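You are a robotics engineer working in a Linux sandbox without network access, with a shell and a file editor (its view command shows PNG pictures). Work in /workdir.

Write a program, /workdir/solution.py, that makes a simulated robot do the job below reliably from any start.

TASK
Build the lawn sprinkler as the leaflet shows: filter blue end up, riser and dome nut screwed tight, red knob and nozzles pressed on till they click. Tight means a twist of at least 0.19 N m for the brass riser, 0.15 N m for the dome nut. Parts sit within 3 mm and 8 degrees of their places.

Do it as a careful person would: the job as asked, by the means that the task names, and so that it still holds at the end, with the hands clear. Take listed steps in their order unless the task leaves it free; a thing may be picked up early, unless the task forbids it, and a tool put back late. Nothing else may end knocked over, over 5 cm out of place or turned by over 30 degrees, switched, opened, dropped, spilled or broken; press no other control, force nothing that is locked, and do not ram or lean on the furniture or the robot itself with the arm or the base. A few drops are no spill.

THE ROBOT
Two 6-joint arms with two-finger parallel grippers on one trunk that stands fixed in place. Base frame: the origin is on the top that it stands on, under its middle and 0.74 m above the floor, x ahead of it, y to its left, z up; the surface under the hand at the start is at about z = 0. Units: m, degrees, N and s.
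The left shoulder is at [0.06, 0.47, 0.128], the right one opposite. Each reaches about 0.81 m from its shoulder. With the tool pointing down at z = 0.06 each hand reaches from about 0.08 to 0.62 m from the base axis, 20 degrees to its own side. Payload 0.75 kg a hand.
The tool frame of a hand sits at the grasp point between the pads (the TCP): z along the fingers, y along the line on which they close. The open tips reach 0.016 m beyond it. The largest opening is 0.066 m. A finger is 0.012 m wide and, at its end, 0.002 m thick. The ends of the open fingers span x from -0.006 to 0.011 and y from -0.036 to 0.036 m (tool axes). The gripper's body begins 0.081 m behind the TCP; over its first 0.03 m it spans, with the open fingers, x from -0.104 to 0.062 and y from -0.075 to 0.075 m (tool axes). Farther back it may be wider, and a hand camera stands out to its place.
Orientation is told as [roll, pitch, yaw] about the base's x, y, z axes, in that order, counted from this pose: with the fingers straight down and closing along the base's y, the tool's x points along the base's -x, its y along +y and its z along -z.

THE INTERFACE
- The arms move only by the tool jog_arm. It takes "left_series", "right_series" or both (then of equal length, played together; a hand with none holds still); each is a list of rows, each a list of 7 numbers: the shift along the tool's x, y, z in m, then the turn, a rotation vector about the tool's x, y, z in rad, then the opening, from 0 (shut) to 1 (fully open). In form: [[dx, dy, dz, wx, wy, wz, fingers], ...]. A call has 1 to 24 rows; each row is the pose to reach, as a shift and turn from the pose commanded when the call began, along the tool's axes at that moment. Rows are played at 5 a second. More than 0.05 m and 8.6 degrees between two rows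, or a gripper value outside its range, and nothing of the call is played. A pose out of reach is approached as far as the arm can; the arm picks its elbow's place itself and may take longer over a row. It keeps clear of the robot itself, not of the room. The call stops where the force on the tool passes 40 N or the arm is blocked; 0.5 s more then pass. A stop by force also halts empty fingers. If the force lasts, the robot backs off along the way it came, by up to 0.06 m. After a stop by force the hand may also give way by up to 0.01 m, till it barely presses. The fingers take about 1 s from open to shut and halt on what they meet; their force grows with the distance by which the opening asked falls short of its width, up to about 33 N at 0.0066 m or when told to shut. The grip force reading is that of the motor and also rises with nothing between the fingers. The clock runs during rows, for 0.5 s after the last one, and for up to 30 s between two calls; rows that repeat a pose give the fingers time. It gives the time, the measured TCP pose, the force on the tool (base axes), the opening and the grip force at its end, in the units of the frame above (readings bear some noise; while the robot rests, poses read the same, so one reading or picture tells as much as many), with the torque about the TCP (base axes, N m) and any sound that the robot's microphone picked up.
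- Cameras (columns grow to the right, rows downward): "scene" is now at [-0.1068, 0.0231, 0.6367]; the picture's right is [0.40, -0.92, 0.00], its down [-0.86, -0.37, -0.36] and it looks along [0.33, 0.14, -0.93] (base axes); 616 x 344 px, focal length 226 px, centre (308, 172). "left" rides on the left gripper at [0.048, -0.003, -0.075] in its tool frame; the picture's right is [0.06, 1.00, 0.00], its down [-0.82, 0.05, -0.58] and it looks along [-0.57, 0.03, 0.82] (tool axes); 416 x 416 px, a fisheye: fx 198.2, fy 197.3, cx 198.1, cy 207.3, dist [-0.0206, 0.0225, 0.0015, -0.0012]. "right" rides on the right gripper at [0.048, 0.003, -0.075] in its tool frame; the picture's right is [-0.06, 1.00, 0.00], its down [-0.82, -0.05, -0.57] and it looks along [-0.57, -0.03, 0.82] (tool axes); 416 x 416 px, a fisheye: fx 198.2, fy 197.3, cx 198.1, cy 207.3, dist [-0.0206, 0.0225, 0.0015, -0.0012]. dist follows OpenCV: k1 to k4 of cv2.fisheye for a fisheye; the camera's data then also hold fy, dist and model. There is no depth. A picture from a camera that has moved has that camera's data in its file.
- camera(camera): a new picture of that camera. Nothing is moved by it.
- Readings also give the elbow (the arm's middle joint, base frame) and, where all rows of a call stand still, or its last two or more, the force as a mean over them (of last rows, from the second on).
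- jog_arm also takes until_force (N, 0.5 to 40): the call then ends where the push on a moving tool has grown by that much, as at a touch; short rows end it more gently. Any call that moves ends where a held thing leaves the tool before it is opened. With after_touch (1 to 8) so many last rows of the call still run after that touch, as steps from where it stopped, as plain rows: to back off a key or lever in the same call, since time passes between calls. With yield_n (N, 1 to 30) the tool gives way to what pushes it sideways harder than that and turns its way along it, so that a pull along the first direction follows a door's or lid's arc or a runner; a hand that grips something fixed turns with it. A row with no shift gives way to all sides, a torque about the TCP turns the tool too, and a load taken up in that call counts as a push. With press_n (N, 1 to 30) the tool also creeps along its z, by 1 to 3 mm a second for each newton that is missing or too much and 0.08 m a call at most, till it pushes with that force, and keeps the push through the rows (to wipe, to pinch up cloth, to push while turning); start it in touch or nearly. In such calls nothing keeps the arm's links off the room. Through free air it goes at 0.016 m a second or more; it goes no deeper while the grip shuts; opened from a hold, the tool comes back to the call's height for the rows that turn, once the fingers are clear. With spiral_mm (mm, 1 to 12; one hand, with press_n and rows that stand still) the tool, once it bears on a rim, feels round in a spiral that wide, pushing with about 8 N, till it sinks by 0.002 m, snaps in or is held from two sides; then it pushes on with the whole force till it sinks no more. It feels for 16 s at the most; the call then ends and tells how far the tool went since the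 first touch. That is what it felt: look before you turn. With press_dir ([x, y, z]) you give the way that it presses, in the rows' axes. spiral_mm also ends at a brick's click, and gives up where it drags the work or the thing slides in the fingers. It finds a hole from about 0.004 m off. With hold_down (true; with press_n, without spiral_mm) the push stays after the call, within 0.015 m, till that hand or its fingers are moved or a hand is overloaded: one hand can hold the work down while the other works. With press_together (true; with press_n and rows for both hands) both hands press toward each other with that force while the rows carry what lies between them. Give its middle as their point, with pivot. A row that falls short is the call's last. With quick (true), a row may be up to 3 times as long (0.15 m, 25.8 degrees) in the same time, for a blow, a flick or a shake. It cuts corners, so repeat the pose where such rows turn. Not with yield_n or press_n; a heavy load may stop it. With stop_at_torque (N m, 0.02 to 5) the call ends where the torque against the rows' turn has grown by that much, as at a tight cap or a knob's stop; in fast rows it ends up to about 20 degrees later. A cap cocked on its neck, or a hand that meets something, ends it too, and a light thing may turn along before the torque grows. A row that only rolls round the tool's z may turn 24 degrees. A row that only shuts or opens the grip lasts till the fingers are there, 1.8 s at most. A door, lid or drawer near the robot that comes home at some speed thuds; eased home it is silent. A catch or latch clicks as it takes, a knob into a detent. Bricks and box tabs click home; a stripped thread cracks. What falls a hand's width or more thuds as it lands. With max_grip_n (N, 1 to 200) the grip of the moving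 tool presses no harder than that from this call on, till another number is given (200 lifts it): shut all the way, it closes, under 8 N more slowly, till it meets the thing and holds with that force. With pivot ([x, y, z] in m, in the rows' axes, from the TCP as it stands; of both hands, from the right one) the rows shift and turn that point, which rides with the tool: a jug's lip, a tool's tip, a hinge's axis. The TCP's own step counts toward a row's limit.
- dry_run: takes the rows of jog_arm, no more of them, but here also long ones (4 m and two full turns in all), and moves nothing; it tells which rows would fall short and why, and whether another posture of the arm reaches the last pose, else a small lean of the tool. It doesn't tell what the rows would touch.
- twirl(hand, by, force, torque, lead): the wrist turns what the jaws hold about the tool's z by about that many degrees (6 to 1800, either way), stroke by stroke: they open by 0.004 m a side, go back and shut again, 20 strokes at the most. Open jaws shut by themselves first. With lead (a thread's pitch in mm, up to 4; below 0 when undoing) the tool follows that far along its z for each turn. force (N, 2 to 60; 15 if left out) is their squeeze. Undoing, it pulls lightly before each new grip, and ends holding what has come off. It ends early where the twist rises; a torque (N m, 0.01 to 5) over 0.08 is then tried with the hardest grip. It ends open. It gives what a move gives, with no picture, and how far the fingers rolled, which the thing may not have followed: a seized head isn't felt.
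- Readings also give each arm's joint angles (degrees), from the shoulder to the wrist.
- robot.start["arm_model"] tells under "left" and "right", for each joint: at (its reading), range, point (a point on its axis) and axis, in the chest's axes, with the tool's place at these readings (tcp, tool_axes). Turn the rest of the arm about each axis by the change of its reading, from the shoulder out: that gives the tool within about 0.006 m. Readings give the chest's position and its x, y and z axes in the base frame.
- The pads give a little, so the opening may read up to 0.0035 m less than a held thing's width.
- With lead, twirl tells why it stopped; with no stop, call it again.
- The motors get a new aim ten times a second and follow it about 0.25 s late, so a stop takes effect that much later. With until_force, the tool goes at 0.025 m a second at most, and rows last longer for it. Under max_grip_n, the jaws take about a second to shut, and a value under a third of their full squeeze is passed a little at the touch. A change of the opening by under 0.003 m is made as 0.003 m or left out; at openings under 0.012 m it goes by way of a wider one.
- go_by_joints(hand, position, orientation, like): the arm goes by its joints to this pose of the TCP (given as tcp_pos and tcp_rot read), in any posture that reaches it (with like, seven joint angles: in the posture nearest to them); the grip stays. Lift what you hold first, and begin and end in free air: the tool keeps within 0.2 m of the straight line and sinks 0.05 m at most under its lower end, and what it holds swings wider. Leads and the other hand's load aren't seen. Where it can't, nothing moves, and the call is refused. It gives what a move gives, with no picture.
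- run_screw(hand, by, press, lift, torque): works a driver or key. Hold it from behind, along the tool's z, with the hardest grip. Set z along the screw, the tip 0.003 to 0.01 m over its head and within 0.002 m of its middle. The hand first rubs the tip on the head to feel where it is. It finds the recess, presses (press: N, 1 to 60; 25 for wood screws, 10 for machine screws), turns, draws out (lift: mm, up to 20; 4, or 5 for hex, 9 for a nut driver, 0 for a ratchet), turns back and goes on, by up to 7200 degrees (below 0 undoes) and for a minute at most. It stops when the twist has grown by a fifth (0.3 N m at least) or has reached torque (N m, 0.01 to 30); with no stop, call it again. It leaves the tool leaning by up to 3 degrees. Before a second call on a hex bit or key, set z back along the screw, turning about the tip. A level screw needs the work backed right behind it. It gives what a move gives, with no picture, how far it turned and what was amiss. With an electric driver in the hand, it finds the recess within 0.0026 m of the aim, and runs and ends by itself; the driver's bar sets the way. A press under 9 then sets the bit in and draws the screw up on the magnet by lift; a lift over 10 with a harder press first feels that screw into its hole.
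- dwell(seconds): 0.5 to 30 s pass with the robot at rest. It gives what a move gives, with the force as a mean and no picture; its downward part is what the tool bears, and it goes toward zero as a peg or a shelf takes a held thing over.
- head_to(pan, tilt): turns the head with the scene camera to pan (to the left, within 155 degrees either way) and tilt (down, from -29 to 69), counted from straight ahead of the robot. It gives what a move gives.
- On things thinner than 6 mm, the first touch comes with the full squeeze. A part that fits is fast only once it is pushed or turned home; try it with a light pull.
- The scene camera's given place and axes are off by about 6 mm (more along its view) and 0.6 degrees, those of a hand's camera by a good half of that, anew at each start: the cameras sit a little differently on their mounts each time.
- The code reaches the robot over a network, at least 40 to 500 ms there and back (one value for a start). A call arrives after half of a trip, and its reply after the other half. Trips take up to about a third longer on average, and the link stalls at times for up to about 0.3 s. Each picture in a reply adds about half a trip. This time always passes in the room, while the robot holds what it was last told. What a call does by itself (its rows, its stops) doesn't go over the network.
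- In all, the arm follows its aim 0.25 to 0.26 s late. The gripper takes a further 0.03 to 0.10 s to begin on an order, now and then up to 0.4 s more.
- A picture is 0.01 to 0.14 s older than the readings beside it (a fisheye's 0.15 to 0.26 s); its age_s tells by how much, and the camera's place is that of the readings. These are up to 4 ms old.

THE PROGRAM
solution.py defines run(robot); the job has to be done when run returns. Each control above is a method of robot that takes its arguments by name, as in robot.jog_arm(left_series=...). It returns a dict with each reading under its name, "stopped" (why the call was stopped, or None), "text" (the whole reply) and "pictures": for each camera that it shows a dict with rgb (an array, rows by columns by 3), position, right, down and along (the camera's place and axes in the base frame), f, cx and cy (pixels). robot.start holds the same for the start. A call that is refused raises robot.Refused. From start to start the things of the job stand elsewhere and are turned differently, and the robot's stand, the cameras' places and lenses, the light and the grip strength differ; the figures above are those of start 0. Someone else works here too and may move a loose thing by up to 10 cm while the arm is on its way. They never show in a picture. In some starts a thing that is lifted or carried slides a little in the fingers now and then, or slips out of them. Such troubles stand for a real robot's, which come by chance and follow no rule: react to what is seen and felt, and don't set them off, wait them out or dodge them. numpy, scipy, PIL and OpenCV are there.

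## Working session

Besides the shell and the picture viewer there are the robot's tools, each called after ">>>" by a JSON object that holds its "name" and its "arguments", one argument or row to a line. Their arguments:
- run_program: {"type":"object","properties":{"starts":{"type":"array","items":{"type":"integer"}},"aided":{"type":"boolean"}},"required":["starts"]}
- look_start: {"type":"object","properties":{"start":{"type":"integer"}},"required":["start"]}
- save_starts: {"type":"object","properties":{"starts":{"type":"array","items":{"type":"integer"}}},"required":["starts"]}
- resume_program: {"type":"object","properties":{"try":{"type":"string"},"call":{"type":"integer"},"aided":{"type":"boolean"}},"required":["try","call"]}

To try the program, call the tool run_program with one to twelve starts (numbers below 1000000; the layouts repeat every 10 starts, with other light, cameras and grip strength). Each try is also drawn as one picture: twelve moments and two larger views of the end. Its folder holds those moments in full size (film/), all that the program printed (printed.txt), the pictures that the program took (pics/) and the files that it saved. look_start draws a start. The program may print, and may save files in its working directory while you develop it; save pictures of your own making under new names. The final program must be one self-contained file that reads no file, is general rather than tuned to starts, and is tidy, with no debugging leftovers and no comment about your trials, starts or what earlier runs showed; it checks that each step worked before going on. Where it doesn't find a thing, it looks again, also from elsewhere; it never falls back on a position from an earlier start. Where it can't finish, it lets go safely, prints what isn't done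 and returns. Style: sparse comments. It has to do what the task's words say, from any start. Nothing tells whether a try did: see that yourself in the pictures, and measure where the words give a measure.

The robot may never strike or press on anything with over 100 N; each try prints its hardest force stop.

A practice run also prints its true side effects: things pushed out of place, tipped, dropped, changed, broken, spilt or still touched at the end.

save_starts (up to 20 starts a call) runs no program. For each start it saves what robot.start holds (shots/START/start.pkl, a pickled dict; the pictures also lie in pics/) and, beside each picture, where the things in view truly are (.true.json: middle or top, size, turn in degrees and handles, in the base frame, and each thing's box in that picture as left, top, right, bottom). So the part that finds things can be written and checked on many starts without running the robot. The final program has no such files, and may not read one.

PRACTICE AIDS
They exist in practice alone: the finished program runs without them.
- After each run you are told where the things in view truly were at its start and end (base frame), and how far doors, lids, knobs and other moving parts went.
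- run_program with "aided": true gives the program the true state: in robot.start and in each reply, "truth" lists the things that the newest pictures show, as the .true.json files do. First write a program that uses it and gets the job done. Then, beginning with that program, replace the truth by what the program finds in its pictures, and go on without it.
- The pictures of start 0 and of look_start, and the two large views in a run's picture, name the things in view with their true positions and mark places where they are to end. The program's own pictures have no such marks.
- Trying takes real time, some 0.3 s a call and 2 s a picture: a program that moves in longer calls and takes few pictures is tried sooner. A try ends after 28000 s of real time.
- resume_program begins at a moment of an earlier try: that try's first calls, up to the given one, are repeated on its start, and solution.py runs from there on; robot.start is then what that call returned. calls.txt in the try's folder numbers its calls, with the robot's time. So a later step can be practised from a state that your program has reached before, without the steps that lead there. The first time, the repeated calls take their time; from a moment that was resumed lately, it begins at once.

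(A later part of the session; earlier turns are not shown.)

```bash
cd /workdir/dev; cat hands.py
```

```text
# ---------------------------------------------------------------- picking up and setting down

BACK, LIFT, SPARE = frame(-0.045 * Z), 0.035 * Z, 0.015
HEADINGS = np.arange(0, 360, 30.0)
ASKEW = 14  # degrees that the hand can make up for
STOPOVER = 2.5  # what setting a thing down on the way costs, in the units of `strain`
Grip = namedtuple('Grip', 'cost arm hold pitch azimuth')


def strain(arm, poses, spare):
    """How awkward it is for an arm to go through tool poses; infinite where a joint has not `spare` degrees left."""
    Q = arm.chain.ik(np.stack(poses))
    free, lean = leeway(Q).min(0), np.degrees(np.arccos(np.clip(-poses[0][..., 2, 2], -1, 1)))
    cost = 5 / (np.maximum(free, 0) + 2) + 3 * (free < 2.5) + (lean / 45) ** 2 + (Q[0, ..., 3] / 100) ** 2
    return np.where((free > spare) & (lean < 68) & (np.abs(Q - Q[0]).max((0, -1)) < 35), cost, np.inf)


def apart(A, B, shift, radians):
    return np.linalg.norm(difference(A, B) / np.repeat([shift, radians], 3)) > 1


def visit(T):
    return T, T @ BACK, shifted(T, LIFT)


def drawn_back(arm, T):
    """A tool pose drawn back along the fingers; by less than usual where the arm's reach ends."""
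    poses = T @ frame(np.linspace(BACK[:3, 3], -0.02 * Z, 4))
    return poses[np.argmax(leeway(arm.chain.ik(poses)) > 0)]


def carrying(arm, pose, axes):
    """The tool pose, turned nearly like `axes`, that puts the held thing's axis where `pose` has it."""
    axis, point = axes @ arm.grasp[:3, 2], arm.held.hold.height * Z
    R = turn(np.cross(axis, pose[:3, 2]), min(angle(axis, pose[:3, 2]), ASKEW)) @ axes
    return frame(apply(pose, point) - R @ apply(arm.grasp, point), R)


def sight_load(arm, view):
    """How the held thing sits in the fingers. The farther it seems to have slid, the better it must fit."""
    kind, tool, pivot = arm.load.kind, arm.pose, arm.held.hold.height * Z
    (across, along, tilt), point, lead = kind.slip, apply(arm.grasp, pivot), 0.05
    placed = partial(fit, [view], kind.close_up, axes=tool[:3, :3], pivot=pivot)
    best = near = placed(tool @ arm.grasp, (1, 0.4, 0.8, 0.7, 1.5, 3), reaches=(4, 3, 2, 2))
    for swivel in kind.swivels:
        found = placed(tool @ frame(point, turn(Y, swivel)) @ shifted(arm.grasp, -point),
                       (across, 0.4, along, 0.7, tilt, 3), reaches=(9, 6, 3, 2, 2))
        slide = np.linalg.norm(apply(found.pose, pivot) - apply(near.pose, pivot))
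        gain = found.quality - near.quality - 0.018 * slide / MM - abs(swivel) / 500
        if gain > lead:
            best, lead = found, gain
    return best


class Handler:
    def __init__(self, link, room, scout):
        self.link, self.room, self.scout, self.doubt, self.tried = link, room, scout, 0.0, []
        known = [t.middle[:2] for t in room.things] + [arm.chain.shoulder[:2] for arm in room.arms]
        self.table = ConvexHull(known).equations

    def price(self, arm, thing, hold, poses):
        """Strain and crowding for each of many ways, given as the tool poses that they go through.

        After failures, `doubt` varies the choice and allows the joints nearer to their limits."""
        cost = strain(arm, poses, 0.3 if self.doubt else 2.5)
        ok = np.isfinite(cost)
        if ok.any():
            room = np.min([self.room.clearance(arm, arm.chain.ik(T[ok]), hold.width + SPARE, thing)
                           for T in poses[:2]], 0)
            tightness = 0.004 / np.clip(room, 0.003, 0.015) + np.maximum(3 - room / MM, 0)
            cost[ok] += np.where(room > -0.003, tightness, np.inf)
        return cost + hold.risk + self.doubt * self.room.random.uniform(size=cost.shape)

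    def grips(self, thing, pose, hold, route=visit, weight=1, bias=0):
        """The best grip on a thing at `pose` for each arm and pitch; `bias` is a cost for each azimuth."""
        pitch, azimuth = np.meshgrid(hold.pitches, hold.azimuths, indexing='ij')
        found = {}
        for arm in self.room.arms:
            costs = self.price(arm, thing, hold, route(pose @ hold.tool(pitch, azimuth))) + bias
            for p, row in zip(hold.pitches, costs):
                if np.isfinite(row.min()):
                    found[arm, p] = Grip(weight * row.min(), arm, hold, p, hold.azimuths[row.argmin()])
        return found

    def all_grips(self, thing, holds=None, shift=np.zeros(3), route=visit):
        return [grip for hold in holds or thing.kind.holds
                for grip in self.grips(thing, shifted(thing.pose, shift), hold, route).values()]

    def effort(self, thing, shift=np.zeros(3)):
        return min([grip.cost for grip in self.all_grips(thing, shift=shift)] + [np.inf])

    def easiest(self, thing, *holds, route=visit):
        grips = self.all_grips(thing, holds) or self.all_grips(thing, holds, route=route)
        if not grips:
            raise Trouble(f'no grip on the {thing.kind.name} was found')
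        return min(grips, key=lambda grip: grip.cost)

    def free_places(self, thing):
        """Poses on the table: each of the headings at each free spot."""
        line = np.arange(-0.6, 0.7, 0.035)
        spots = np.stack(np.meshgrid(line, line, [0.0]), -1).reshape(-1, 3)
        spots = spots[(spots[:, :2] @ self.table[:, :2].T + self.table[:, 2]).max(1) < -0.02]
        return frame(spots[self.room.distance(spots, [thing]) > 0.025, None], about('z', HEADINGS))

    def crowding(self, thing, poses, *ignored):
        """What it costs to leave a thing in each of many poses."""
        bulk = thing.kind.bulk
        P = (poses[..., None, :3, :3] @ bulk[:, :3, None])[..., 0] + poses[..., None, :3, 3]
        room = (self.room.distance(P * [1, 1, 0], [thing, *ignored]) - bulk[:, 3]).min(-1)
        cramp = sum(np.maximum(0.28 - np.linalg.norm(poses[..., :2, 3] - arm.chain.shoulder[:2], axis=-1), 0)
                    for arm in self.room.arms)
        return np.where(room > 0.012, 0.02 / np.clip(room, 0.012, 0.04) - 0.5 + 15 * cramp, np.inf)

    def stopovers(self, thing, fittings):
        """Poses on the table; for each arm and pitch, the whole cost of getting the thing fitted by way of each."""
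        kind, places = thing.kind, self.free_places(thing)
        poses = np.stack([places @ rest for rest in kind.stops[:1 if thing.upright else None]])
        stop = self.crowding(thing, poses) + STOPOVER

        def taking(costs):
            return np.concatenate([np.repeat(costs[:1].min(-1, keepdims=True), len(HEADINGS), -1), costs[1:]])

        onward = np.full(poses.shape[:3], np.inf)
        for grip in sorted(fittings.values(), key=lambda grip: grip.cost)[:5]:
            T = places @ kind.final.tool(grip.pitch, kind.final.azimuths[0])
            cost = self.price(grip.arm, thing, kind.final, visit(T[None]))
            onward[:1] = np.minimum(onward[:1], taking(cost) + grip.cost)
        costs = {(hold, arm, pitch): self.price(arm, thing, hold, visit(poses @ hold.level(pitch)))
                 for hold in kind.holds for arm in self.room.arms for pitch in hold.pitches}
        for _ in range(2):
            for cost in costs.values():
                onward = np.minimum(onward, taking(cost) + (cost + stop + onward).min(initial=np.inf))
        return poses.reshape(-1, 4, 4), {key: (cost + stop + onward).ravel() for key, cost in costs.items()}

    def choose(self, thing, fittings):
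        """The next grip on a thing; with a pose and tool axes if it is to be set down first."""
        picks = self.grips(thing, thing.pose, thing.kind.final) if thing.upright else {}
        ways = [(picks[k].cost + fittings[k].cost, picks[k], None, None) for k in picks.keys() & fittings.keys()]
        if min([way[0] for way in ways] + [np.inf]) > min(grip.cost for grip in fittings.values()) + STOPOVER + 1.5:
            poses, costs = self.stopovers(thing, fittings)
            far = np.linalg.norm(poses[:, :3, 3] - thing.middle, axis=1)
            for grip in self.all_grips(thing):
                cost = grip.cost + costs[grip.hold, grip.arm, grip.pitch] + far
                if np.isfinite(cost).any():
                    pose = poses[cost.argmin()]
                    ways.append((cost.min(), grip, pose, (pose @ grip.hold.level(grip.pitch))[:3, :3]))
        if not ways:
            raise Trouble(f'no grip on the {thing.kind.name} was found')
        return min(ways, key=lambda way: way[0])[1:]

    def fetch(self, thing, fittings):
        """Gets a thing into a hand in one of the grips in which it can be fitted, and returns that grip."""
        for _ in range(7):
            self.draw_near(thing)
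            grip, pose, axes = self.choose(thing, fittings)
            try:
                self.pick(thing, grip)
            except Moved:
                continue
            if pose is None:
                return fittings[grip.arm, grip.pitch]
            self.set_down(grip.arm, pose, axes)
            if thing.kind is not thing.kind.proper:
                self.scout.locate(thing)
        raise Trouble(f'the {thing.kind.name} was not brought within reach')

    def prices(self, thing, *poses):
        """The cost of lifting a thing at one pose, or of carrying it between two, for each arm and way to hold it."""
        hold = thing.kind.holds[0]
        tools = [pose @ hold.tool(*hold.ways.T) for pose in poses]
        route = visit(*tools) if len(poses) == 1 else tools + [shifted(T, LIFT) for T in tools]
        return np.array([self.price(arm, thing, hold, route) for arm in self.room.arms])

    def relay(self, thing, onward):
        """Picks a thing up in a grip that suits what follows, changing grips on the table if need be.

        `onward` has the `prices` of what follows. Returns the grip's index in these."""
        hold, arms = thing.kind.holds[0], self.room.arms

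        def through(places, costs):
            best = np.transpose(np.unravel_index(np.argsort(costs, None)[:16], costs.shape))
            return best, np.array([self.price(arms[a], thing, hold, visit(places @ hold.tool(*hold.ways[k])))
                                   + costs[a, k] for a, k in best])

        for _ in range(3):
            picks, stop = self.prices(thing, thing.pose), None
            a, k = np.unravel_index((picks + onward).argmin(), picks.shape)
            if picks[a, k] + onward[a, k] == np.inf:
                places = self.free_places(thing).reshape(-1, 4, 4)
                (best, first), detour = through(places, picks), np.linalg.norm(places[:, :3, 3] - TABLE_MIDDLE, axis=1)
                cost = (first.min(0) + np.minimum(through(places, onward)[1].min(0), 100 + 50 * detour)
                        + self.crowding(thing, places))
                if cost.min() == np.inf or onward.min() == np.inf:
                    break
                (a, k), stop = best[first[:, cost.argmin()].argmin()], places[cost.argmin()]
            self.pick(thing, Grip(picks[a, k], arms[a], hold, *hold.ways[k]))
            if stop is None:
                return a, k
            self.set_down(arms[a], stop, (stop @ hold.tool(*hold.ways[k]))[:3, :3])
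        raise Trouble(f'no grip on the {thing.kind.name} was found')

    def rakings(self, thing, rake):
        """Ways to sweep a thing into reach with another: their `prices`, and that one's first and last poses."""
        posts, costs, sweeps = thing.posts(), [], []
        for way, length in product(np.arange(0, 360, 7.5), (0.05, 0.07, 0.09, 0.11)):
            stroke = length * heading(way)
            after = (self.effort(thing, stroke) + self.crowding(thing, shifted(thing.pose, stroke)[None])[0]
                     + 10 * length)
            if rake.kind is not ROTOR and not thing.upright:  # pushed aslant, it may roll off a plain edge
                after += 3 * abs(np.sin(np.radians(2 * (way - bearing(thing.pose[:3, 2])))))
            behind = (((thing.middle - posts[:, :3]) @ heading(way)) + posts[:, 2]).max()
            for point, facing, risk in rake.kind.edges if after < np.inf else ():
                R = turn(Z, way - facing)
                start = thing.middle * [1, 1, 0] - behind * heading(way) - R @ point * MM + 0.002 * Z
                poses = frame(np.linspace(start - 0.008 * heading(way), start + stroke, 3), R)
                risk += after + 2 * self.crowding(rake, poses, thing).mean()
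                if risk < np.inf:
                    costs.append(risk + self.prices(rake, *poses[::2]))
                    sweeps.append(poses[::2])
        return np.array(costs), sweeps

    def rake(self, thing, rake):
        """Sweeps a thing into reach with another, and tells whether there was a way to."""
        costs, sweeps = self.rakings(thing, rake)
        if costs.min(initial=np.inf) == np.inf:
            return False
        if rake.kind is not ROTOR and rake.home is None:
            rake.home = rake.pose
        a, k = self.relay(rake, costs.min(0))
        arm, hold, thing.handled = self.room.arms[a], rake.kind.holds[0], True
        first, last = sweeps[costs[:, a, k].argmin()] @ hold.tool(*hold.ways[k])
        debug('rake', (last - first)[:2, 3] / MM)
        self.room.go(arm, arm.chain.ik(shifted(first, LIFT)))
        arm.glide(shifted(first, 0.009 * Z), 0.008)
        arm.close_in(first, hold.pinch)
        arm.glide(last, 0.003)
        thing.pose = shifted(thing.pose, (last - first)[:3, 3])
        arm.glide(shifted(last, LIFT), 0.008)
        self.put_away(arm)
        self.scout.locate(thing)
        return True

    def take_home(self, thing):
        """Returns a borrowed thing to its place."""
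        if thing.home is not None and apart(thing.pose, thing.home, 0.025, 0.25):
            self.put_away(self.room.arms[self.relay(thing, self.prices(thing, thing.home))[0]])

    def tow(self, rotor):
        """Drags the rotor by a barb to where its hub can be gripped."""
        grip = self.easiest(rotor, *(SideHold(barb, 21, 15.8, 55) for barb in BARBS))
        strokes = np.vstack([length * heading(HEADINGS).T for length in (0.04, 0.07)])
        ends = shifted(rotor.pose, strokes)
        cost = (self.price(grip.arm, rotor, grip.hold, visit(ends @ grip.hold.tool(grip.pitch, grip.azimuth)))
                + self.crowding(rotor, ends) + [self.effort(rotor, stroke) for stroke in strokes])
        if cost.min() == np.inf:
            raise Trouble('there is no place for the rotor')
        debug('tow', strokes[cost.argmin()][:2] / MM)
        try:
            self.take(rotor, grip)
            grip.arm.glide(shifted(grip.arm.pose, strokes[cost.argmin()]), 0.003)
        finally:
            if grip.arm.load:
                self.let_go(grip.arm)
        self.withdraw(grip.arm)
        self.scout.locate(rotor)

    def draw_near(self, thing):
        """Gets a thing that no hand can grip into reach: with the rotor while that is loose, else with the board."""
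        rotor, board = self.room.first(ROTOR), self.room.first(BOARD, BARE_BOARD)
        if thing.base or self.effort(thing) < np.inf:
            return
        if not rotor.base:
            if self.effort(rotor) == np.inf:
                self.tow(rotor)
            if thing is rotor or self.rake(thing, rotor):
                return
        board.kind = BOARD if any(t.base is board for t in self.room.things) else BARE_BOARD
        self.rake(thing, board)

    def take(self, thing, grip):
        """Shuts a hand on a thing."""
        arm, hold, tool = grip.arm, grip.hold, grip.hold.tool(grip.pitch, grip.azimuth)
        debug('take', thing.kind.name, arm.hand[0], int(grip.pitch), round(grip.cost, 1))
        self.tried.append(thing)
        self.room.hand_over(arm)
        arm.opening = (hold.width + SPARE) / JAW
        self.room.go(arm, arm.chain.ik(drawn_back(arm, thing.pose @ tool)))
        planned = thing.pose @ tool
        if not self.scout.refresh(thing, arm.look()):
            raise Trouble(f'the {thing.kind.name} is not where it was')
        T = thing.pose @ tool
        if apart(T, planned, 0.006, 0.15):
            if self.price(arm, thing, hold, visit(T[None]))[0] == np.inf:
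                raise Moved(f'the {thing.kind.name} has moved')
            arm.glide(drawn_back(arm, T))
        arm.glide(T @ frame(-0.018 * Z))
        self.link.robot.note(tag='pregrasp', kind=thing.kind.name, pose=thing.pose)
        if not self.scout.refresh(thing, arm.look()):
            arm.glide(drawn_back(arm, T))
            raise Trouble(f'the {thing.kind.name} is not where it was')
        T = thing.pose @ tool
        arm.glide(T @ frame(-0.005 * Z))
        left = arm.close_in(T, hold.pinch, T[:3, 2], 4.5 * MM)
        if left > 2.5 * MM:
            arm.glide(drawn_back(arm, T))
            raise Trouble(f'the fingers met something beside the {thing.kind.name}')
        if left > 0.4 * MM:
            arm.push(0)
        arm.grasp = shifted(inv(tool), (apply(inv(arm.pose) @ T, hold.pinch) - hold.pinch) * [1, 0, 1])
        arm.grip(0, max_grip_n=thing.kind.squeeze)
        arm.load, arm.held = thing, grip
        self.check_grip(arm)

    def check_grip(self, arm, corners=0.0):
        if not -7 * MM < arm.gap - arm.held.hold.width < 3 * MM + corners:
            raise Trouble(f'the {arm.load.kind.name} is not in the fingers')

    def pick(self, thing, grip):
        self.take(thing, grip)
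        thing.base, thing.handled = None, True
        grip.arm.glide(shifted(grip.arm.pose, LIFT), 0.008)
        self.check_grip(grip.arm)

    def measure_load(self, arm, view):
        self.check_grip(arm)
        view = self.scout.singling_out([arm.load], view)
        found = sight_load(arm, view)
        if found.quality < 0.4:
            found = max(found, sight_load(arm, view.shaded()), key=lambda f: f.quality)
        self.link.robot.note(tag='inhand', kind=arm.load.kind.name, was=arm.grasp, wide=inv(arm.pose) @ found.pose, near=inv(arm.pose) @ found.pose, quality=(found.quality, found.quality), count=found.count, tool=arm.pose, height=arm.held.hold.height)
        if found.quality < 0.3:
            raise Trouble(f'the {arm.load.kind.name} is not seen in the fingers')
        arm.grasp = inv(arm.pose) @ found.pose

    def let_go(self, arm):
        thing, arm.load = arm.load, None
        if not thing.fitted:
            self.room.move(thing, arm.pose @ arm.grasp)
        arm.grip(max(arm.gap, arm.held.hold.width) + SPARE - 0.003)

    def withdraw(self, arm):
        """Gets a hand out of close quarters, letting go of what it should not carry off."""
        if arm.load and (arm.load.base or arm.load.kind is FOOT or arm.empty):
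            self.let_go(arm)
        if arm.pose[2, 3] < 0.21:
            with suppress(Trouble):
                arm.glide(shifted(arm.pose, LIFT) if arm.load else drawn_back(arm, arm.pose), 0.008)

    def put_away(self, arm):
        """Sets down what a hand holds: at its home if it has one and the grip allows, else somewhere near."""
        thing, grip, stops = arm.load, arm.held, arm.load.kind.stops
        self.room.move(thing, arm.pose @ arm.grasp)
        tool = grip.hold.level(grip.pitch) if len(stops) > 1 else grip.hold.tool(grip.pitch, grip.azimuth)
        poses = np.vstack([self.free_places(thing).reshape(-1, 4, 4) @ rest for rest in stops])
        cost = self.crowding(thing, poses) + 3 * np.linalg.norm(poses[:, :3, 3] - thing.middle, axis=1) - poses[:, 2, 2]
        if thing.home is not None:
            poses[0], cost[0] = thing.home, -100
        cost += self.price(arm, thing, grip.hold, visit(poses @ tool))
        if cost.min() == np.inf:
            raise Trouble(f'there is no place for the {thing.kind.name}')
        self.set_down(arm, poses[cost.argmin()], (poses[cost.argmin()] @ tool)[:3, :3])

    def set_down(self, arm, pose, axes):
        thing = arm.load
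        debug('set', (pose[:2, 3] * 100).round(), 'up' * bool(pose[2, 2] > 0.9))
        self.room.go(arm, arm.chain.ik(shifted(carrying(arm, pose, axes), LIFT)))
        self.room.move(thing, arm.pose @ arm.grasp)
        with suppress(Trouble):
            self.measure_load(arm, arm.look())
        if arm.empty:
            raise Trouble(f'the {thing.kind.name} has slipped out')
        T = carrying(arm, pose, axes)
        balls, radii = body(arm, arm.chain.ik(T), arm.gap, False)
        T = shifted(T, max(0, (radii - balls[0, :, 2]).max()) * Z)
        with suppress(Halt):
            arm.glide(shifted(T, 0.009 * Z))
        with suppress(Halt):
            arm.close_in(shifted(T, -2 * MM * Z), arm.held.hold.pinch, patience=3.5 * MM)
        self.let_go(arm)
        R = align(thing.pose[:3, 2], pose[:3, 2]) @ thing.pose[:3, :3] if thing.upright else pose[:3, :3]
        self.room.move(thing, frame(pose[:3, 3] + (thing.pose[:3, 3] - pose[:3, 3]) * [1, 1, 0], R))
        arm.glide(drawn_back(arm, arm.pose), 0.008)
```

```bash
cd /workdir; ls; ls runs 2>/dev/null | tail; cat dev/final.sh dev/mk.sh
```

```text
dev
pics
runs
shots
solution.py
start0
065_start193
065_start194
065_start195
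065_start196
065_start197
065_start198
065_start199
065_start200
065_start202
065_start205
#!/bin/bash
cd /workdir/dev
cat head.py core.py kin.py parts.py sight.py arm.py room.py gauge.py scout.py hands.py job.py main.py \
 | grep -v -E '^\s*(debug\(|show\(|snapshot\(|self\.link\.robot\.note\()' | sed 's/^def main(robot):/def run(robot):/' > ../solution.py
cd ..; python3 -c "import solution"; wc solution.py; date
#!/bin/bash
cd /workdir/dev; cat core.py kin.py parts.py sight.py arm.py room.py gauge.py scout.py hands.py job.py "$@" log0.py > ../solution.py; cd ..; python3 -c "import solution"; date
```

```bash
cd /workdir/runs/065_start202; ls; cat printed.txt; wc -l calls.txt; cut -c1-220 calls.txt | tail -80
```

```text
calls.txt
film
film.png
pics
printed.txt
solution.py
the red knob is in place
the filter is not home
the filter was not found
the filter was not found
the filter was not found
the filter was not found
the filter was not found
the filter was not found
the filter was not found
the filter was not found
the filter was not found
the filter was not found
the filter was not found
the filter could not be fitted
not fitted: filter, riser, bush, rotor, bush, dome nut, nozzle, nozzle, nozzle
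1812 calls.txt
1733 4271.2 s jog_arm
1734 4271.4 s camera
1735 4277.0 s jog_arm
1736 4278.1 s jog_arm
1737 4282.5 s jog_arm
1738 4282.7 s camera
1739 4287.2 s jog_arm
1740 4291.5 s jog_arm
1741 4291.7 s camera
1742 4295.2 s jog_arm
1743 4295.4 s camera
1744 4300.5 s jog_arm
1745 4306.1 s jog_arm
1746 4307.3 s jog_arm
1747 4307.4 s camera
1748 4313.2 s jog_arm
1749 4314.5 s jog_arm
1750 4319.0 s jog_arm
1751 4319.2 s camera
1752 4323.9 s jog_arm
1753 4328.2 s jog_arm
1754 4328.4 s camera
1755 4332.8 s jog_arm
1756 4338.3 s jog_arm
1757 4338.5 s camera
1758 4344.2 s jog_arm
1759 4347.9 s jog_arm
1760 4348.1 s camera
1761 4351.8 s jog_arm
1762 4351.9 s camera
1763 4354.6 s jog_arm
1764 4354.8 s camera
1765 4358.9 s jog_arm
1766 4363.6 s jog_arm
1767 4363.8 s camera
1768 4366.8 s jog_arm
1769 4366.9 s camera
1770 4371.3 s jog_arm
1771 4375.2 s jog_arm
1772 4375.4 s camera
1773 4379.5 s jog_arm
1774 4383.3 s jog_arm
1775 4383.4 s camera
1776 4386.2 s jog_arm
1777 4386.4 s camera
1778 4391.1 s jog_arm
1779 4395.2 s jog_arm
1780 4395.4 s camera
1781 4398.1 s jog_arm
1782 4398.3 s camera
1783 4403.4 s jog_arm
1784 4408.4 s jog_arm
1785 4408.5 s camera
1786 4413.6 s jog_arm
1787 4417.2 s jog_arm
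1788 4417.3 s camera
1789 4421.0 s jog_arm
1790 4424.3 s jog_arm
1791 4424.5 s camera
1792 4427.8 s jog_arm
1793 4427.9 s camera
1794 4432.4 s jog_arm
1795 4436.4 s jog_arm
1796 4436.6 s camera
1797 4440.1 s jog_arm
1798 4440.3 s camera
1799 4444.0 s jog_arm
1800 4447.5 s jog_arm
1801 4447.6 s camera
1802 4451.3 s jog_arm
1803 4454.7 s jog_arm
1804 4454.9 s camera
1805 4458.3 s jog_arm
1806 4462.1 s jog_arm
1807 4462.2 s camera
1808 4466.1 s jog_arm
1809 4469.9 s jog_arm
1810 4470.0 s camera
1811 4472.7 s jog_arm
1812 4476.2 s jog_arm
```

```bash
cd /workdir/dev; cat arm.py; ls ../runs | sed 's/_.*//' | uniq -c | tail -30
```

```text
# ---------------------------------------------------------------- moving an arm

JAW = 0.066
STIFFNESS = np.array([1.25, 4.4, 4.0, 0.5, 1.7, 0.18])  # N m for each degree that a joint trails


class Trouble(Exception):
    """Something went wrong that a new attempt may mend."""


class Halt(Trouble):
    """A move ended before its last row."""


class Moved(Trouble):
    """A thing was seen where the planned grip no longer suits it."""


class Link:
    """The robot, its latest readings and the clicks heard so far."""

    def __init__(self, robot):
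        self.robot, self.reading, self.clicks = robot, robot.start, 0

    def call(self, name, **arguments):
        try:
            self.reading = getattr(self.robot, name)(**arguments)
        except self.robot.Refused as refusal:
            raise Trouble(f'{name} was refused: {refusal}') from None
        heard = self.reading['text'].partition('heard')[2].partition('\n')[0]
        self.clicks += 'click' in heard or 'snap' in heard
        return self.reading

    def picture(self, camera):
        return View(self.robot.camera(camera=camera)['pictures'][camera])


class Arm:
    """Postures and poses are the true ones, but for `read`, `goal` and `aim`, which are the motors'."""

    def __init__(self, link, hand):
        side = 1 if hand == 'left' else -1
        self.link, self.hand = link, hand
        self.stated = Chain([0.06, 0.47 * side, 0.128], -side)
        self.chain, self.offset = self.stated, np.zeros(6)
        self.mount = inv(self.stated.fk(self.read)) @ View(link.reading['pictures'][hand]).pose
        self.opening, self.load, self.grasp, self.held = 1.0, None, None, None
        self.aim = self.slack = None

    @property
    def read(self):
        """The joint readings, sharpened by those of the tool's pose."""
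        q = read_joints(self.link.reading, self.hand)
        weight = np.repeat([15.0, 1.0], 3)
        J = self.stated.jacobian(q) * weight[:, None]
        miss = difference(read_pose(self.link.reading, self.hand), self.stated.fk(q)) * weight
        return q + np.degrees(np.linalg.solve(J.T @ J + np.eye(6), J.T @ miss))

    @property
    def q(self):
        return self.read + self.offset

    @property
    def pose(self):
        return self.chain.fk(self.q)

    @property
    def end(self):
        """Where the lower end of the held thing is."""
        return apply(self.pose, self.grasp[:3, 3])

    @property
    def gap(self):
        return self.link.reading[self.hand + '_finger_gap']

    @property
    def empty(self):
        return self.gap < 4 * MM

    @property
    def force(self):
        return np.array(self.link.reading[self.hand + '_wrist_force'])

    @property
    def torque(self):
        """What the last joint exerts, clockwise as seen from behind the hand."""
        return -float(np.dot(self.link.reading[self.hand + '_moment'], read_pose(self.link.reading, self.hand)[:3, 2]))

    def lag(self, q):
        """How far each joint trails its aim for its weight, and how far either way for its friction."""
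        points, axes, T = self.stated.joints(q)
        elbow, wrist, tip = ((np.cross(p - points, -Z) * axes).sum(1) for p in (points[2], points[4], T[:3, 3]))
        sag = [0, -1.1 * elbow[1] - 1.3 * wrist[1] - 0.7 * tip[1], 0.05 - 1.9 * wrist[2] - 0.3 * tip[2],
               -2.7 * tip[3], -1.8 * tip[4], 0]
        drag = [0.22, 0.15 + 1.15 * abs(wrist[1]), 0.18 + 0.9 * abs(wrist[2]), 0.15, 0.1 + 1.1 * abs(tip[4]), 0.3]
        return np.array(sag), np.array(drag)

    def sync(self):
        """Makes the commanded pose known, at the start and after a stop."""
        self.slack = np.zeros(6)
        self.aim = self.read + self.lag(self.read)[0]
        T = self.stated.fk(self.aim)
        self.link.call('go_by_joints', hand=self.hand, position=T[:3, 3].tolist(),
                       orientation=Rot.from_matrix(T[:3, :3] @ DOWN).as_euler('xyz', degrees=True).tolist(),
                       like=np.insert(self.aim, 2, 0).tolist())

    def rows(self, aims):
        D = inv(self.stated.fk(self.aim)) @ self.stated.fk(aims)
        rows = np.column_stack([D[:, :3, 3], rotvec(D[:, :3, :3]), np.full(len(D), self.opening)])
        return {self.hand + '_series': rows.tolist()}

    def play(self, aims, **options):
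        for k in range(0, len(aims), 24):
            part = np.array(aims[k:k + 24])
            reply = self.link.call('jog_arm', **self.rows(part), **options)
            self.aim = part[-1]
            if reply['stopped'] or 'as far as the arm can' in reply['text']:
                self.sync()
                raise Halt(f'the {self.hand} arm was held up: {reply["stopped"] or "out of reach"}')

    def drive(self, postures, push=np.zeros(3), rest=2):
        """Goes through postures, a row each; `push` is a force to exert at the end."""
        aims, last = [], self.read
        for goal in np.array(postures) - self.offset:
            sag, drag = self.lag(goal)
            self.slack = np.clip(self.slack + 4 * (goal - last), -drag, drag)
            aims.append(goal + sag + self.slack)
            last = goal
        aims[-1] = aims[-1] + self.chain.jacobian(postures[-1])[:3].T @ push / STIFFNESS
        aims = [self.aim] + aims
        d = difference(self.stated.fk(aims[1:]), self.stated.fk(aims[:-1]))
        counts = (np.linalg.norm(d.reshape(-1, 2, 3), axis=2) // [0.046, 0.14] + 1).max(1).astype(int)
        self.play([aim for a, b, n in zip(aims, aims[1:], counts) for aim in np.linspace(a, b, n + 1)[1:]]
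                  + aims[-1:] * rest)

    def nudge(self, shift):
        """A small shift with no turn commanded, which the motors follow best."""
        drag = 0.8 * self.lag(self.read)[1]
        gain = np.degrees(np.linalg.inv(self.stated.jacobian(self.aim))[:, :3])
        effect = np.radians(self.chain.jacobian(self.q)[:3])
        slack, step = np.clip(self.slack, -drag, drag), shift
        for _ in range(40):
            moved = slack + gain @ step - np.clip(slack + gain @ step, -drag, drag)
            step = step + 0.7 * (shift - effect @ moved)
        aims = self.stated.ik(shifted(self.stated.fk(self.aim), np.array([step, step])))
        if leeway(aims).min() < -3:
            raise Trouble(f'the {self.hand} arm cannot reach')
        self.slack = np.clip(slack + aims[-1] - self.aim, -drag, drag)
        self.play(aims)

    def follow(self, path, pace=0.04):
        """Follows a densely sampled path, by at most `pace` a row, easing in and out."""
        T = self.chain.fk(path)
        d = difference(T[1:], T[:-1])
        effort = np.maximum.reduce([np.linalg.norm(d[:, :3], axis=1) / pace, np.linalg.norm(d[:, 3:], axis=1) / 0.12,
                                    np.abs(np.diff(path, axis=0)).max(1) / 10])
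        run = np.r_[0, np.cumsum(effort + 1e-9)]
        steps = np.cumsum(np.r_[0.6, np.ones(int(run[-1])), 0.4]) if run[-1] > 0.6 else np.ones(1)
        self.drive(np.column_stack([np.interp(steps / steps[-1] * run[-1], run, v) for v in path.T]))

    def line(self, start, end, count=12):
        d = difference(end, start) * np.linspace(0, 1, count)[:, None]
        return self.chain.ik(frame(start[:3, 3] + d[:, :3], Rot.from_rotvec(d[:, 3:]).as_matrix() @ start[:3, :3]))

    def glide(self, pose, pace=0.012):
        path = self.line(self.pose, pose)
        if leeway(path).min() < -2.5:
            raise Trouble(f'the {self.hand} arm cannot reach')
        self.follow(path, pace)

    def centre(self, point, tip, axes=(1, 1, 0)):
        """Shifts along the given axes till the point `tip` of the tool is at `point`."""
        for _ in range(5):
            miss = (point - apply(self.pose, tip)) * axes
            self.link.robot.note(tag='creep', miss=miss, strain=-1)
            if np.linalg.norm(miss / [0.6, 0.6, 1.2]) < MM:
                return
            self.nudge(0.7 * miss)

    def feel(self, force):
        """Bears down on a rim and feels round for the hole."""
        down = self.stated.jacobian(self.read)[:3] @ np.linalg.solve(self.chain.jacobian(self.q), np.r_[-Z, 0, 0, 0])
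        self.link.call('jog_arm', **self.rows([self.aim] * 3), press_n=force, spiral_mm=3,
                       press_dir=(unit(down) @ self.stated.fk(self.aim)[:3, :3]).tolist())
        self.sync()

    def close_in(self, pose, tip, way=-Z, patience=3 * MM):
        """Creeps along `way` till the point `tip` of the tool is where `pose` has it, or till it is held up.

        Returns the distance that is left."""
        def miss():
            return apply(pose, tip) - apply(self.pose, tip)

        strain, whole, idle = 0.0, miss() @ way, self.force
        while miss() @ way > 0.4 * MM and strain < (patience if np.linalg.norm(self.force - idle) < 16 else MM):
            before = miss()
            left = before @ way
            stride = min(left + 0.2 * MM, np.clip(min(left / 4, (whole - left) / 3), 1.2 * MM, 3 * MM))
            self.nudge((0.6 if strain < MM else 0.2) * (before - left * way) + stride * way)
            short = stride - (left - miss() @ way)
            strain = strain + min(short, stride) if short > stride / 2 else max(0.0, 0.7 * strain + short)
            self.link.robot.note(tag='creep', miss=miss(), strain=strain)
        return miss() @ way

    def push(self, force):
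        self.drive([self.q], -force * Z, 3)

    def roll(self, degrees, pace, rest=0, **options):
        """Turns the hand about its own axis, clockwise as seen from behind."""
        steps = np.linspace(0, degrees, int(abs(degrees) / pace) + 2)[1:]
        aims = self.aim + np.r_[steps, [degrees] * rest][:, None] * self.chain.sense * np.eye(6)[5]
        for part in np.array_split(aims, int(abs(degrees) / 150) + 1):
            self.play(part, **options)

    def grip(self, gap, **options):
        self.opening = float(np.clip(gap / JAW, 0, 1))
        self.play([self.aim] * 2, **options)

    def look(self):
        """A picture from the hand, with the camera where it truly is."""
        view = self.link.picture(self.hand)
        view.pose = self.pose @ self.mount
        view.clutter = [(fingers(self.gap), inv(self.mount))]
        view.hide(fingers(self.gap), self.pose)
        if self.load:
            self.load.pose = self.pose @ self.grasp
        return view
      1 036
      1 037
      6 038
      1 039
      1 040
      6 041
      8 042
     12 043
      7 044
      7 045
      2 046
      1 047
      7 048
      1 049
      8 050
      1 051
      4 052
      4 053
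     10 054
      9 055
      6 056
     10 057
     10 058
      9 059
      2 060
      9 061
      2 062
      3 063
      9 064
     10 065
```

```bash
cd /workdir/dev; ls -t | head -20; for f in $(ls -t w*.py | head -8); do echo "=== $f"; cat $f | head -70; done
```

```text
w8.py
w7.py
filt.pkl
w6.py
bak15
final_v7.txt
hands.py
w5.py
w4.py
r4.py
mc8.py
job.py
room.py
scout.py
parts.py
w3.py
w2.py
mc7.py
mc6.py
w1.py
=== w8.py
from tools import *
C = pickle.load(open('filt.pkl', 'rb'))
def pic(f):
    d = json.load(open(f'/workdir/runs/{f}.json')); d['rgb'] = cv2.imread(f'/workdir/runs/{f}.png')[:, :, ::-1]; return d
R = np.array([[-0.06, 1, 0], [-0.82, -0.05, -0.57], [-0.57, -0.03, 0.82]]).T
mount = frame([0.048, 0.003, -0.075], Rot.from_matrix(R).as_matrix())
items = [dict(pic=pic(f'065_start202/pics/{n}_right'), mount=mount, gap=0.0115, was=inv(FILTER.final.tool(0.0, 0.0)), dir=str(n)) for n in (263, 311)] + C
def rib_end(view, pose):
    T = inv(view.pose) @ pose
    ribs = 6 * heading(bearing(inv(T)[:3, 3]) + np.arange(-54, 55, 6)).T
    P = (ribs[:, None] + np.r_[-6:-1, 2:7][:, None] * Z) * MM
    rgb = view.sample(view.rgb, view.project(apply(T, P.reshape(-1, 3)))).reshape(len(ribs), 2, -1, 3).mean(2)
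    blue = (rgb[..., 2] - rgb[..., :2].max(-1)) / (rgb.max(-1) + 20)
    return (np.minimum(blue[:, 1], 0.15) - blue[:, 0]).max(), blue
line = []
for o in items:
    v = View(o['pic']); v.pose = o['mount']; v.clutter = [(fingers(o['gap']), inv(o['mount']))]; v.hide(fingers(o['gap']), np.eye(4))
    pivot = 0.0315 * Z; point = apply(o['was'], pivot); res = []
    S = np.arange(-24, 25, 2)
    cap = fit([v], FILTER.solids, o['was'], (3, 0.4, 2, 0.7, 0.3, 3), pivot=pivot, reaches=(6, 4, 3, 2, 2)).pose; point = apply(cap, pivot)
    for s in S:
        pose = frame(point, turn(Y, s)) @ shifted(cap, -point); T = inv(v.pose) @ pose
        ribs = 6 * heading(bearing(inv(T)[:3, 3]) + np.arange(-54, 55, 6)).T
        P = (ribs[:, None] + np.r_[-7:-1, 2:8][:, None] * Z) * MM
        b = v.sample(v.colour[..., BLUE], v.project(apply(T, P.reshape(-1, 3)))).reshape(len(ribs), 2, -1).mean(2)
        res.append((b[:, 1] - b[:, 0].max()).max())
    res = np.array(res); k = res.argmax()
    t = '' if 'truth' not in o else f"/{o['truth']['tilt']}"
    line.append(f"{o['dir'][-3:]}:{S[k]},{res[k]:.2f}{t}")
print(*line)
=== w7.py
from tools import *
C = pickle.load(open('filt.pkl', 'rb'))
def pic(f):
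    d = json.load(open(f'/workdir/runs/{f}.json')); d['rgb'] = cv2.imread(f'/workdir/runs/{f}.png')[:, :, ::-1]; return d
R = np.array([[-0.06, 1, 0], [-0.82, -0.05, -0.57], [-0.57, -0.03, 0.82]]).T
mount = frame([0.048, 0.003, -0.075], Rot.from_matrix(R).as_matrix())
items = [dict(pic=pic(f'065_start202/pics/{n}_right'), mount=mount, gap=0.0115, was=inv(FILTER.final.tool(0.0, 0.0)), dir=str(n)) for n in (263, 311)]
items += [o for o in C if o['dir'][-3:] == '134'][:2] + [o for o in C if o['dir'][-3:] in ('t66', 't42')][:2]
ims = []
for o in items:
    v = View(o['pic']); v.pose = o['mount']; v.clutter = [(fingers(o['gap']), inv(o['mount']))]; v.hide(fingers(o['gap']), np.eye(4))
    pivot = 0.0315 * Z; point = apply(o['was'], pivot); line = []; best = None
    for s in (-20, -10, 0, 10, 20):
        f = fit([v], FILTER.solids, frame(point, turn(Y, s)) @ shifted(o['was'], -point), (3, 1, 2, 1, 3, 3), pivot=pivot, reaches=(6, 4, 3, 2, 2))
        line.append(f"{np.degrees(np.arctan2(f.pose[0, 2], -f.pose[2, 2])):.0f}:{f.quality:.2f}")
        if best is None or f.quality > best.quality: best = f
    print(o['dir'][-3:], f"{np.degrees(np.arctan2(o['was'][0, 2], -o['was'][2, 2])):.0f}", *line)
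    c = v.project(apply(inv(v.pose), point)[None])[0].astype(int)
    ims.append(draw(v, [(FILTER.solids, inv(v.pose) @ o['was'])] + v.clutter, 5, (c[0] - 22, c[1] - 50, c[0] + 22, c[1] + 30), [0]))
grid(ims, 6)
=== w6.py
from tools import *
import collections
out = []; rows = []
for d in sorted(glob.glob('/workdir/runs/04[2-9]_start*') + glob.glob('/workdir/runs/05[0-6]_start*') + glob.glob('/workdir/runs/06[0-3]_start*')):
    try: L = pickle.load(open(d + '/log.pkl', 'rb')); arms = arms_of(L)
    except Exception: continue
    for j, (n, kw, r) in enumerate(L):
        if n == 'note' and kw.get('tag') == 'inhand' and kw['kind'] == 'filter' and -kw['was'][2, 2] > 0.88:
            i = max(k for k in range(j) if L[k][0] == 'camera'); a = arms[L[i][1]['camera']]
            rd = next(r for n, kw_, r in L[i::-1] if n not in ('note', 'camera'))
            T = L[i][2].get('truth'); T = [] if not T else T if isinstance(T, list) else T['things']
            t = next((t for t in T if 'filter' in t['name']), None)
            st = [s for s in L[:j] if s[0] == 'note' and s[1].get('tag') == 'state'][-1][1]
            if t is None or t['centre'][2] < 0.06: continue
            out.append(dict(dir=d, pic=L[i][2]['pictures'][a.hand], mount=a.mount, gap=rd[a.hand + '_finger_gap'], was=kw['was'], near=kw['near'], wide=kw['wide'], tool=kw['tool'], truth=t, foot=st['things'][0]['pose']))
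pickle.dump(out, open('filt.pkl', 'wb')); print(len(out))
tilt = lambda T: angle(T[:3, 2], Z)
print(*[f"{o['dir'][-3:]}:{tilt(o['tool'] @ o['was']):.0f}/{tilt(o['tool'] @ o['near']):.0f}/{o['truth']['tilt']}" for o in out])
=== w5.py
from tools import *
import sys
L = load(int(sys.argv[1]), sys.argv[2]); name, t0, t1 = sys.argv[3], float(sys.argv[4]), float(sys.argv[5]); seen = []; t = 0
for j, (n, kw, r) in enumerate(L):
    t = r.get('time_s', t) if isinstance(r, dict) else t
    if not t0 < t < t1: continue
    if n == 'note' and kw.get('kind') == name and kw['tag'] in sys.argv[6:]: print(int(t), kw['tag'], np.round(kw.get('quality', 0), 2), round(kw.get('shown', 0), 2), (kw['was'][:3, 3] * 1000).round(), round(kw['was'][2, 2], 3))
    T = r.get('truth') if isinstance(r, dict) else None
    for th in [] if not T else T if isinstance(T, list) else T['things']:
        if name in th['name'] and th['centre'][2] < 0.03 and all(np.linalg.norm(np.subtract(th['centre'], s)) > 0.004 for s in seen):
            seen.append(th['centre']); print('   ', int(t), th['centre'], th['yaw'], th['tilt'])
=== w4.py
from tools import *
import sys
L = load(int(sys.argv[1]), sys.argv[2]); last = {}; t = 0
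for j, (n, kw, r) in enumerate(L):
    t = r.get('time_s', t) if isinstance(r, dict) else t
    if n == 'note' and kw.get('kind') == 'board' and t > 300 and kw['tag'] in sys.argv[3:]: print(j, int(t), kw['tag'], np.round(kw.get('quality', 0), 2), round(kw.get('shown', 0), 2), kw.get('count'), (kw['pose'][:3, 3] * 1000).round() if 'pose' in kw else ((kw['wide'] - kw['was'])[:3, 3] * 1000).round())
    T = r.get('truth') if isinstance(r, dict) else None
    for th in [] if not T else T if isinstance(T, list) else T['things']:
        if ('board' in th['name'] ) and th['centre'][2] < 0.014:
            v = np.r_[th['centre'][:2], th['yaw'] / 1000 * ('board' in th['name'])]
            if np.abs(v - last.get(th['name'], 9)).max() > 0.004: print('   ', int(t), th['name'], th['centre'], th['yaw'], th['tilt']); last[th['name']] = v
=== w3.py
import re
def sub(f, a, b):
    s = open(f).read(); assert s.count(a) == 1, (f, a, s.count(a)); open(f, 'w').write(s.replace(a, b))
def between(f, a, b, new):
    s = open(f).read(); i = s.index(a); j = s.index(b, i); open(f, 'w').write(s[:i] + new + s[j:])
sub('parts.py', '''        self.pinch, self.risk = np.array([0 if centred else 2.7, 0, 13]) * MM, risk
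''', '''        self.pinch, self.risk = np.array([0 if centred else 2.7, 0, 13]) * MM, risk
        self.ways = np.array(list(product(self.pitches, self.azimuths)))
''')
between('parts.py', 'class BarbHold', 'class Kind:', '''class SideHold(Hold):
    """Pinching a thing off its axis."""

    def __init__(self, place, *how):
        super().__init__(*how)
        self.place = place * MM

    def tool(self, pitch, azimuth):
        return shifted(super().tool(pitch, azimuth), self.place)


''')
sub('parts.py', '''    `flips` are the turns that hardly change its outline, `details` small solids that show how it has swivelled
    in the fingers.
    Once it has been handled, it is looked for as its `fallen` kind. `wobble` is how far it may tilt where it lies."""
''', '''    `flips` are the turns that hardly change its outline, `details` small solids that show how it has swivelled
    in the fingers. With its `edges` (a point, the way that it faces, a cost) it can sweep other things along.
    Once it has been handled, it is looked for as its `fallen` kind. `wobble` is how far it may tilt where it lies."""
''')
sub('parts.py', "proper=None, flips=(), details=()):", "proper=None, flips=(), details=(), edges=()):")
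sub('parts.py', "        self.close_up, self.swivels = [*solids, *details], (0, -30, 30) if details else (0,)\n",
    "        self.close_up, self.swivels, self.edges = [*solids, *details], (0, -30, 30) if details else (0,), edges\n")
sub('parts.py', "             [Hold(19, 32, 25), Hold(19, 32, 55)], cell=4)\n", '''             [Hold(19, 32, 25), Hold(19, 32, 55)], cell=4,
             edges=[(reach * heading(a) + 3.5 * heading(a + side), a + side, (reach + abs(side)) / 10)
                    for a, side, reach in product((0, 120, 240), (80, -80, 95, -95), (50, 61))])
''')
between('parts.py', "BOARD = Kind(", "\n# The leaflet leans", '''PLANK = [Block(box((-75, 75), (-22, 22), (0, 6)), WOOD), Block(box((-75, -31), (-22, 22), (0, 20)), WOOD)]
RINGS = [Lathe([(5.5, 0, TABLE), (11.7, 0, TABLE), (11.7, 7.7, WHITE), (5.5, 7.7, WHITE)], p) for p in POSTS]
BOARD, BARE_BOARD = (
    Kind('board', solids, colours, [(np.eye(4), 360)],
         [(x, y, 3, 13, 3) for x in range(-20, 70, 21) for y in (-11, 11)]
         + [(x, y, 10, 13, 10) for x in (-64, -42) for y in (-11, 11)] + [(p[0], 0, 10, 9, 7) for p in POSTS],
         [None, SideHold(-53 * X, 15, 44, 55, range(0, 360, 90))], cell=4, faint=0.35, flips=[frame(R=turn(Z, 180))],
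         edges=[(x * X + 22 * heading(a), a, x / 40) for x in (10, 35, 56) for a in (90, -90)] + [(75 * X, 0, 2)])
    for solids, colours in ((PLANK + RINGS, (WOOD, WHITE)), (PLANK, (WOOD,))))
''')
sub('room.py', "        self.handled = self.fitted = False\n", "        self.handled, self.fitted, self.home = False, False, None\n")
sub('room.py', "all(thing is not arm.load for arm in self.arms)", "not any(thing.part_of(arm.load) for arm in self.arms)")
sub('scout.py', '''        for score, pose in guesses:
            under''', '''        if kind is BARE_BOARD:
            guesses.append((1.0, thing.pose))
        for score, pose in guesses:
            under''')
sub('hands.py', '''    def free_spots(self, thing):
        line = np.arange(-0.6, 0.7, 0.035)
''', '''    def free_places(self, thing):
        """Poses on the table: each of the headings at each free spot."""
        line = np.arange(-0.6, 0.7, 0.035)
''')
sub('hands.py', "        return spots[self.room.distance(spots, [thing]) > 0.025]\n", "        return frame(spots[self.room.distance(spots, [thing]) > 0.025, None], about('z', HEADINGS))\n")
sub('hands.py', '''        kind = thing.kind
        places = frame(self.free_spots(thing)[:, None], about('z', HEADINGS))
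''', '''        kind, places = thing.kind, self.free_places(thing)
''')
between('hands.py', "    def rakings(", "    def tow(", '''    def prices(self, thing, *poses):
        """The cost of lifting a thing at one pose, or of carrying it between two, for each arm and way to hold it."""
        hold = thing.kind.holds[0]
        tools = [pose @ hold.tool(*hold.ways.T) for pose in poses]
        route = visit(*tools) if len(poses) == 1 else tools + [shifted(T, LIFT) for T in tools]
        return np.array([self.price(arm, thing, hold, route) for arm in self.room.arms])

=== w2.py
from tools import *
for d in sorted(glob.glob('/workdir/runs/0[3-6]*_start*'))[::2]:
    try: L = pickle.load(open(d + '/log.pkl', 'rb'))
    except Exception: continue
    B = []
    for n, kw, r in L:
        T = r.get('truth') if isinstance(r, dict) else None
        for th in [] if not T else T if isinstance(T, list) else T['things']:
            if 'board' in th['name']: B.append([*th['centre'], th['yaw']]); last = th
    if B and np.ptp(B, axis=0).max() > 0.0005: print(d[-12:], np.ptp(B, axis=0).round(3), end='; ')
print(last)
=== w1.py
from plan import *
link, room = world(5); J = Job(link, room, None); H = J.hands
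nut = next(t for t in room.things if t.kind is NUT)
print([(t.kind.name, t.middle[:2].round(2).tolist()) for t in room.things]); print(room.leaflet.round(2))
nut.pose = frame([0.673, -0.176, 0])
arm = room.arms[1]
for hold in (NUT.holds[0], Hold(6.5, 28.4, 140)):
  for p in hold.pitches:
    T = nut.pose @ hold.tool(np.full(len(hold.azimuths), p), hold.azimuths)
    P = visit(T); Q = arm.chain.ik(np.stack(P)); lw = leeway(Q).min(0)
    k = lw.argmax()
    if lw[k] > -20:
        ok = lw > 0
        c = [room.clearance(arm, Q[j][ok], hold.width + SPARE, nut).max() if ok.any() else None for j in range(2)]
        print(p, hold.azimuths[k], lw[k].round(1), Q[:, k].round().tolist(), c, H.price(arm, nut, hold, P).min())
  print()
```

```bash
cd /workdir/dev; grep -n "^def fit" -A75 sight.py
```

```text
114:def fit(views, solids, pose, spread, axes=np.eye(3), pivot=(0, 0, 0), reaches=(6, 3, 2, 2), span=1.0):
115-    """Moves a model till its outline lies on the pictures' edges.
116-
117-    `spread` tells how far it may be off along and about `axes`, in mm and degrees.
118-    Only what lies within `span` of the pivot counts."""
119-    centre = apply(pose, pivot)
120-    prior = 1 / np.maximum(np.r_[np.array(spread[:3]) * MM, np.radians(spread[3:])], 1e-6) ** 2
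121-    x, now = np.zeros(6), pose
122-    for reach in reaches:
123-        J, offset, match = [], [], []
124-        for view in views:
125-            P, px, normal, colour = outline(view, [(solids, inv(view.pose) @ now)] + view.clutter, 0)
126-            near = np.linalg.norm(apply(view.pose, P) - apply(now, pivot), axis=1) < span
127-            P, px, normal, colour = P[near], px[near], normal[near], colour[:, near]
128-            if len(P):
129-                o, m = find_edges(view, px, normal, colour, reach)
130-                g = np.stack([((view.project(P + 1e-5 * e) - px) * normal).sum(1) / 1e-5
131-                              for e in axes.T @ view.pose[:3, :3]], 1)
132-                lever = (apply(view.pose, P) - apply(now, pivot)) @ axes
133-                J.append(np.hstack([g, np.cross(lever, g)]))
134-                offset.append(o)
135-                match.append(m)
136-        if sum(map(len, J)) < 6:
137-            return Fit(pose, 0.0, 0, np.zeros((6, 6)))
138-        J, offset, match = np.vstack(J), np.concatenate(offset), np.concatenate(match)
139-        trust = ramp(match, 0.08, 0.4) * min(1, 40 * len(views) / len(J)) / 0.35 ** 2
140-        step = np.zeros(6)
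141-        for k in range(8):
142-            weight = trust / (1 + ((J @ step - offset) / max(0.45, reach / (1.5 + k))) ** 2)
143-            H = J.T @ (J * weight[:, None])
144-            step = np.linalg.solve(H + np.diag(prior), J.T @ (weight * offset) - prior * x)
145-        x = x + step
146-        R = Rot.from_rotvec(axes @ x[3:]).as_matrix()
147-        now = frame(centre + axes @ x[:3] + R @ (pose[:3, 3] - centre), R @ pose[:3, :3])
148-    good = (match > 0.1) / (1 + ((J @ step - offset) / 1.0) ** 4)
149-    return Fit(now, float(good.mean()), len(J), H)
150-
151-
152-def pixels_round(view, solids, T):
153-    corners = view.project(np.vstack([apply(T @ s.T, s.contour(inv(T @ s.T)[:3, 3], 0.02)[0]) for s in solids]))
154-    low, high = np.clip(corners.min(0), 0, view.size - 1), np.clip(corners.max(0), 0, view.size - 1)
155-    lines = [np.arange(a, b, max(0.5, (b - a) / 120)) for a, b in zip(low, high)]
156-    px = np.stack(np.meshgrid(*lines), -1).reshape(-1, 2)
157-    return px[view.inside(px)]
158-
159-
160-def showing(view, solids, pose, colour):
161-    """How well the picture has a colour where a model's visible faces have it."""
162-    T = inv(view.pose) @ pose
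163-    px = pixels_round(view, solids, T)
164-    _, colours, owner = cast([(solids, T)] + view.clutter, view.rays(px))
165-    px = px[(owner == 0) & (colours == colour)]
166-    return float(view.sample(view.colour[..., colour], px).mean()) if len(px) > 4 else 0.0
167-
168-
169-def hiding(view, solids, pose, colour):
170-    """How well the picture lacks a colour of other things just where a model covers them."""
171-    T = inv(view.pose) @ pose
172-    px = pixels_round(view, solids, T)
173-    px = px[cast(view.clutter, view.rays(px))[1] == colour]
174-    covered = cast([(solids, T)] + view.clutter, view.rays(px))[2] == 0
175-    score = view.sample(view.colour[..., colour], px)
176-    return float(score[~covered].mean() - score[covered].mean()) if 4 < covered.sum() < len(px) - 4 else 0.0
```

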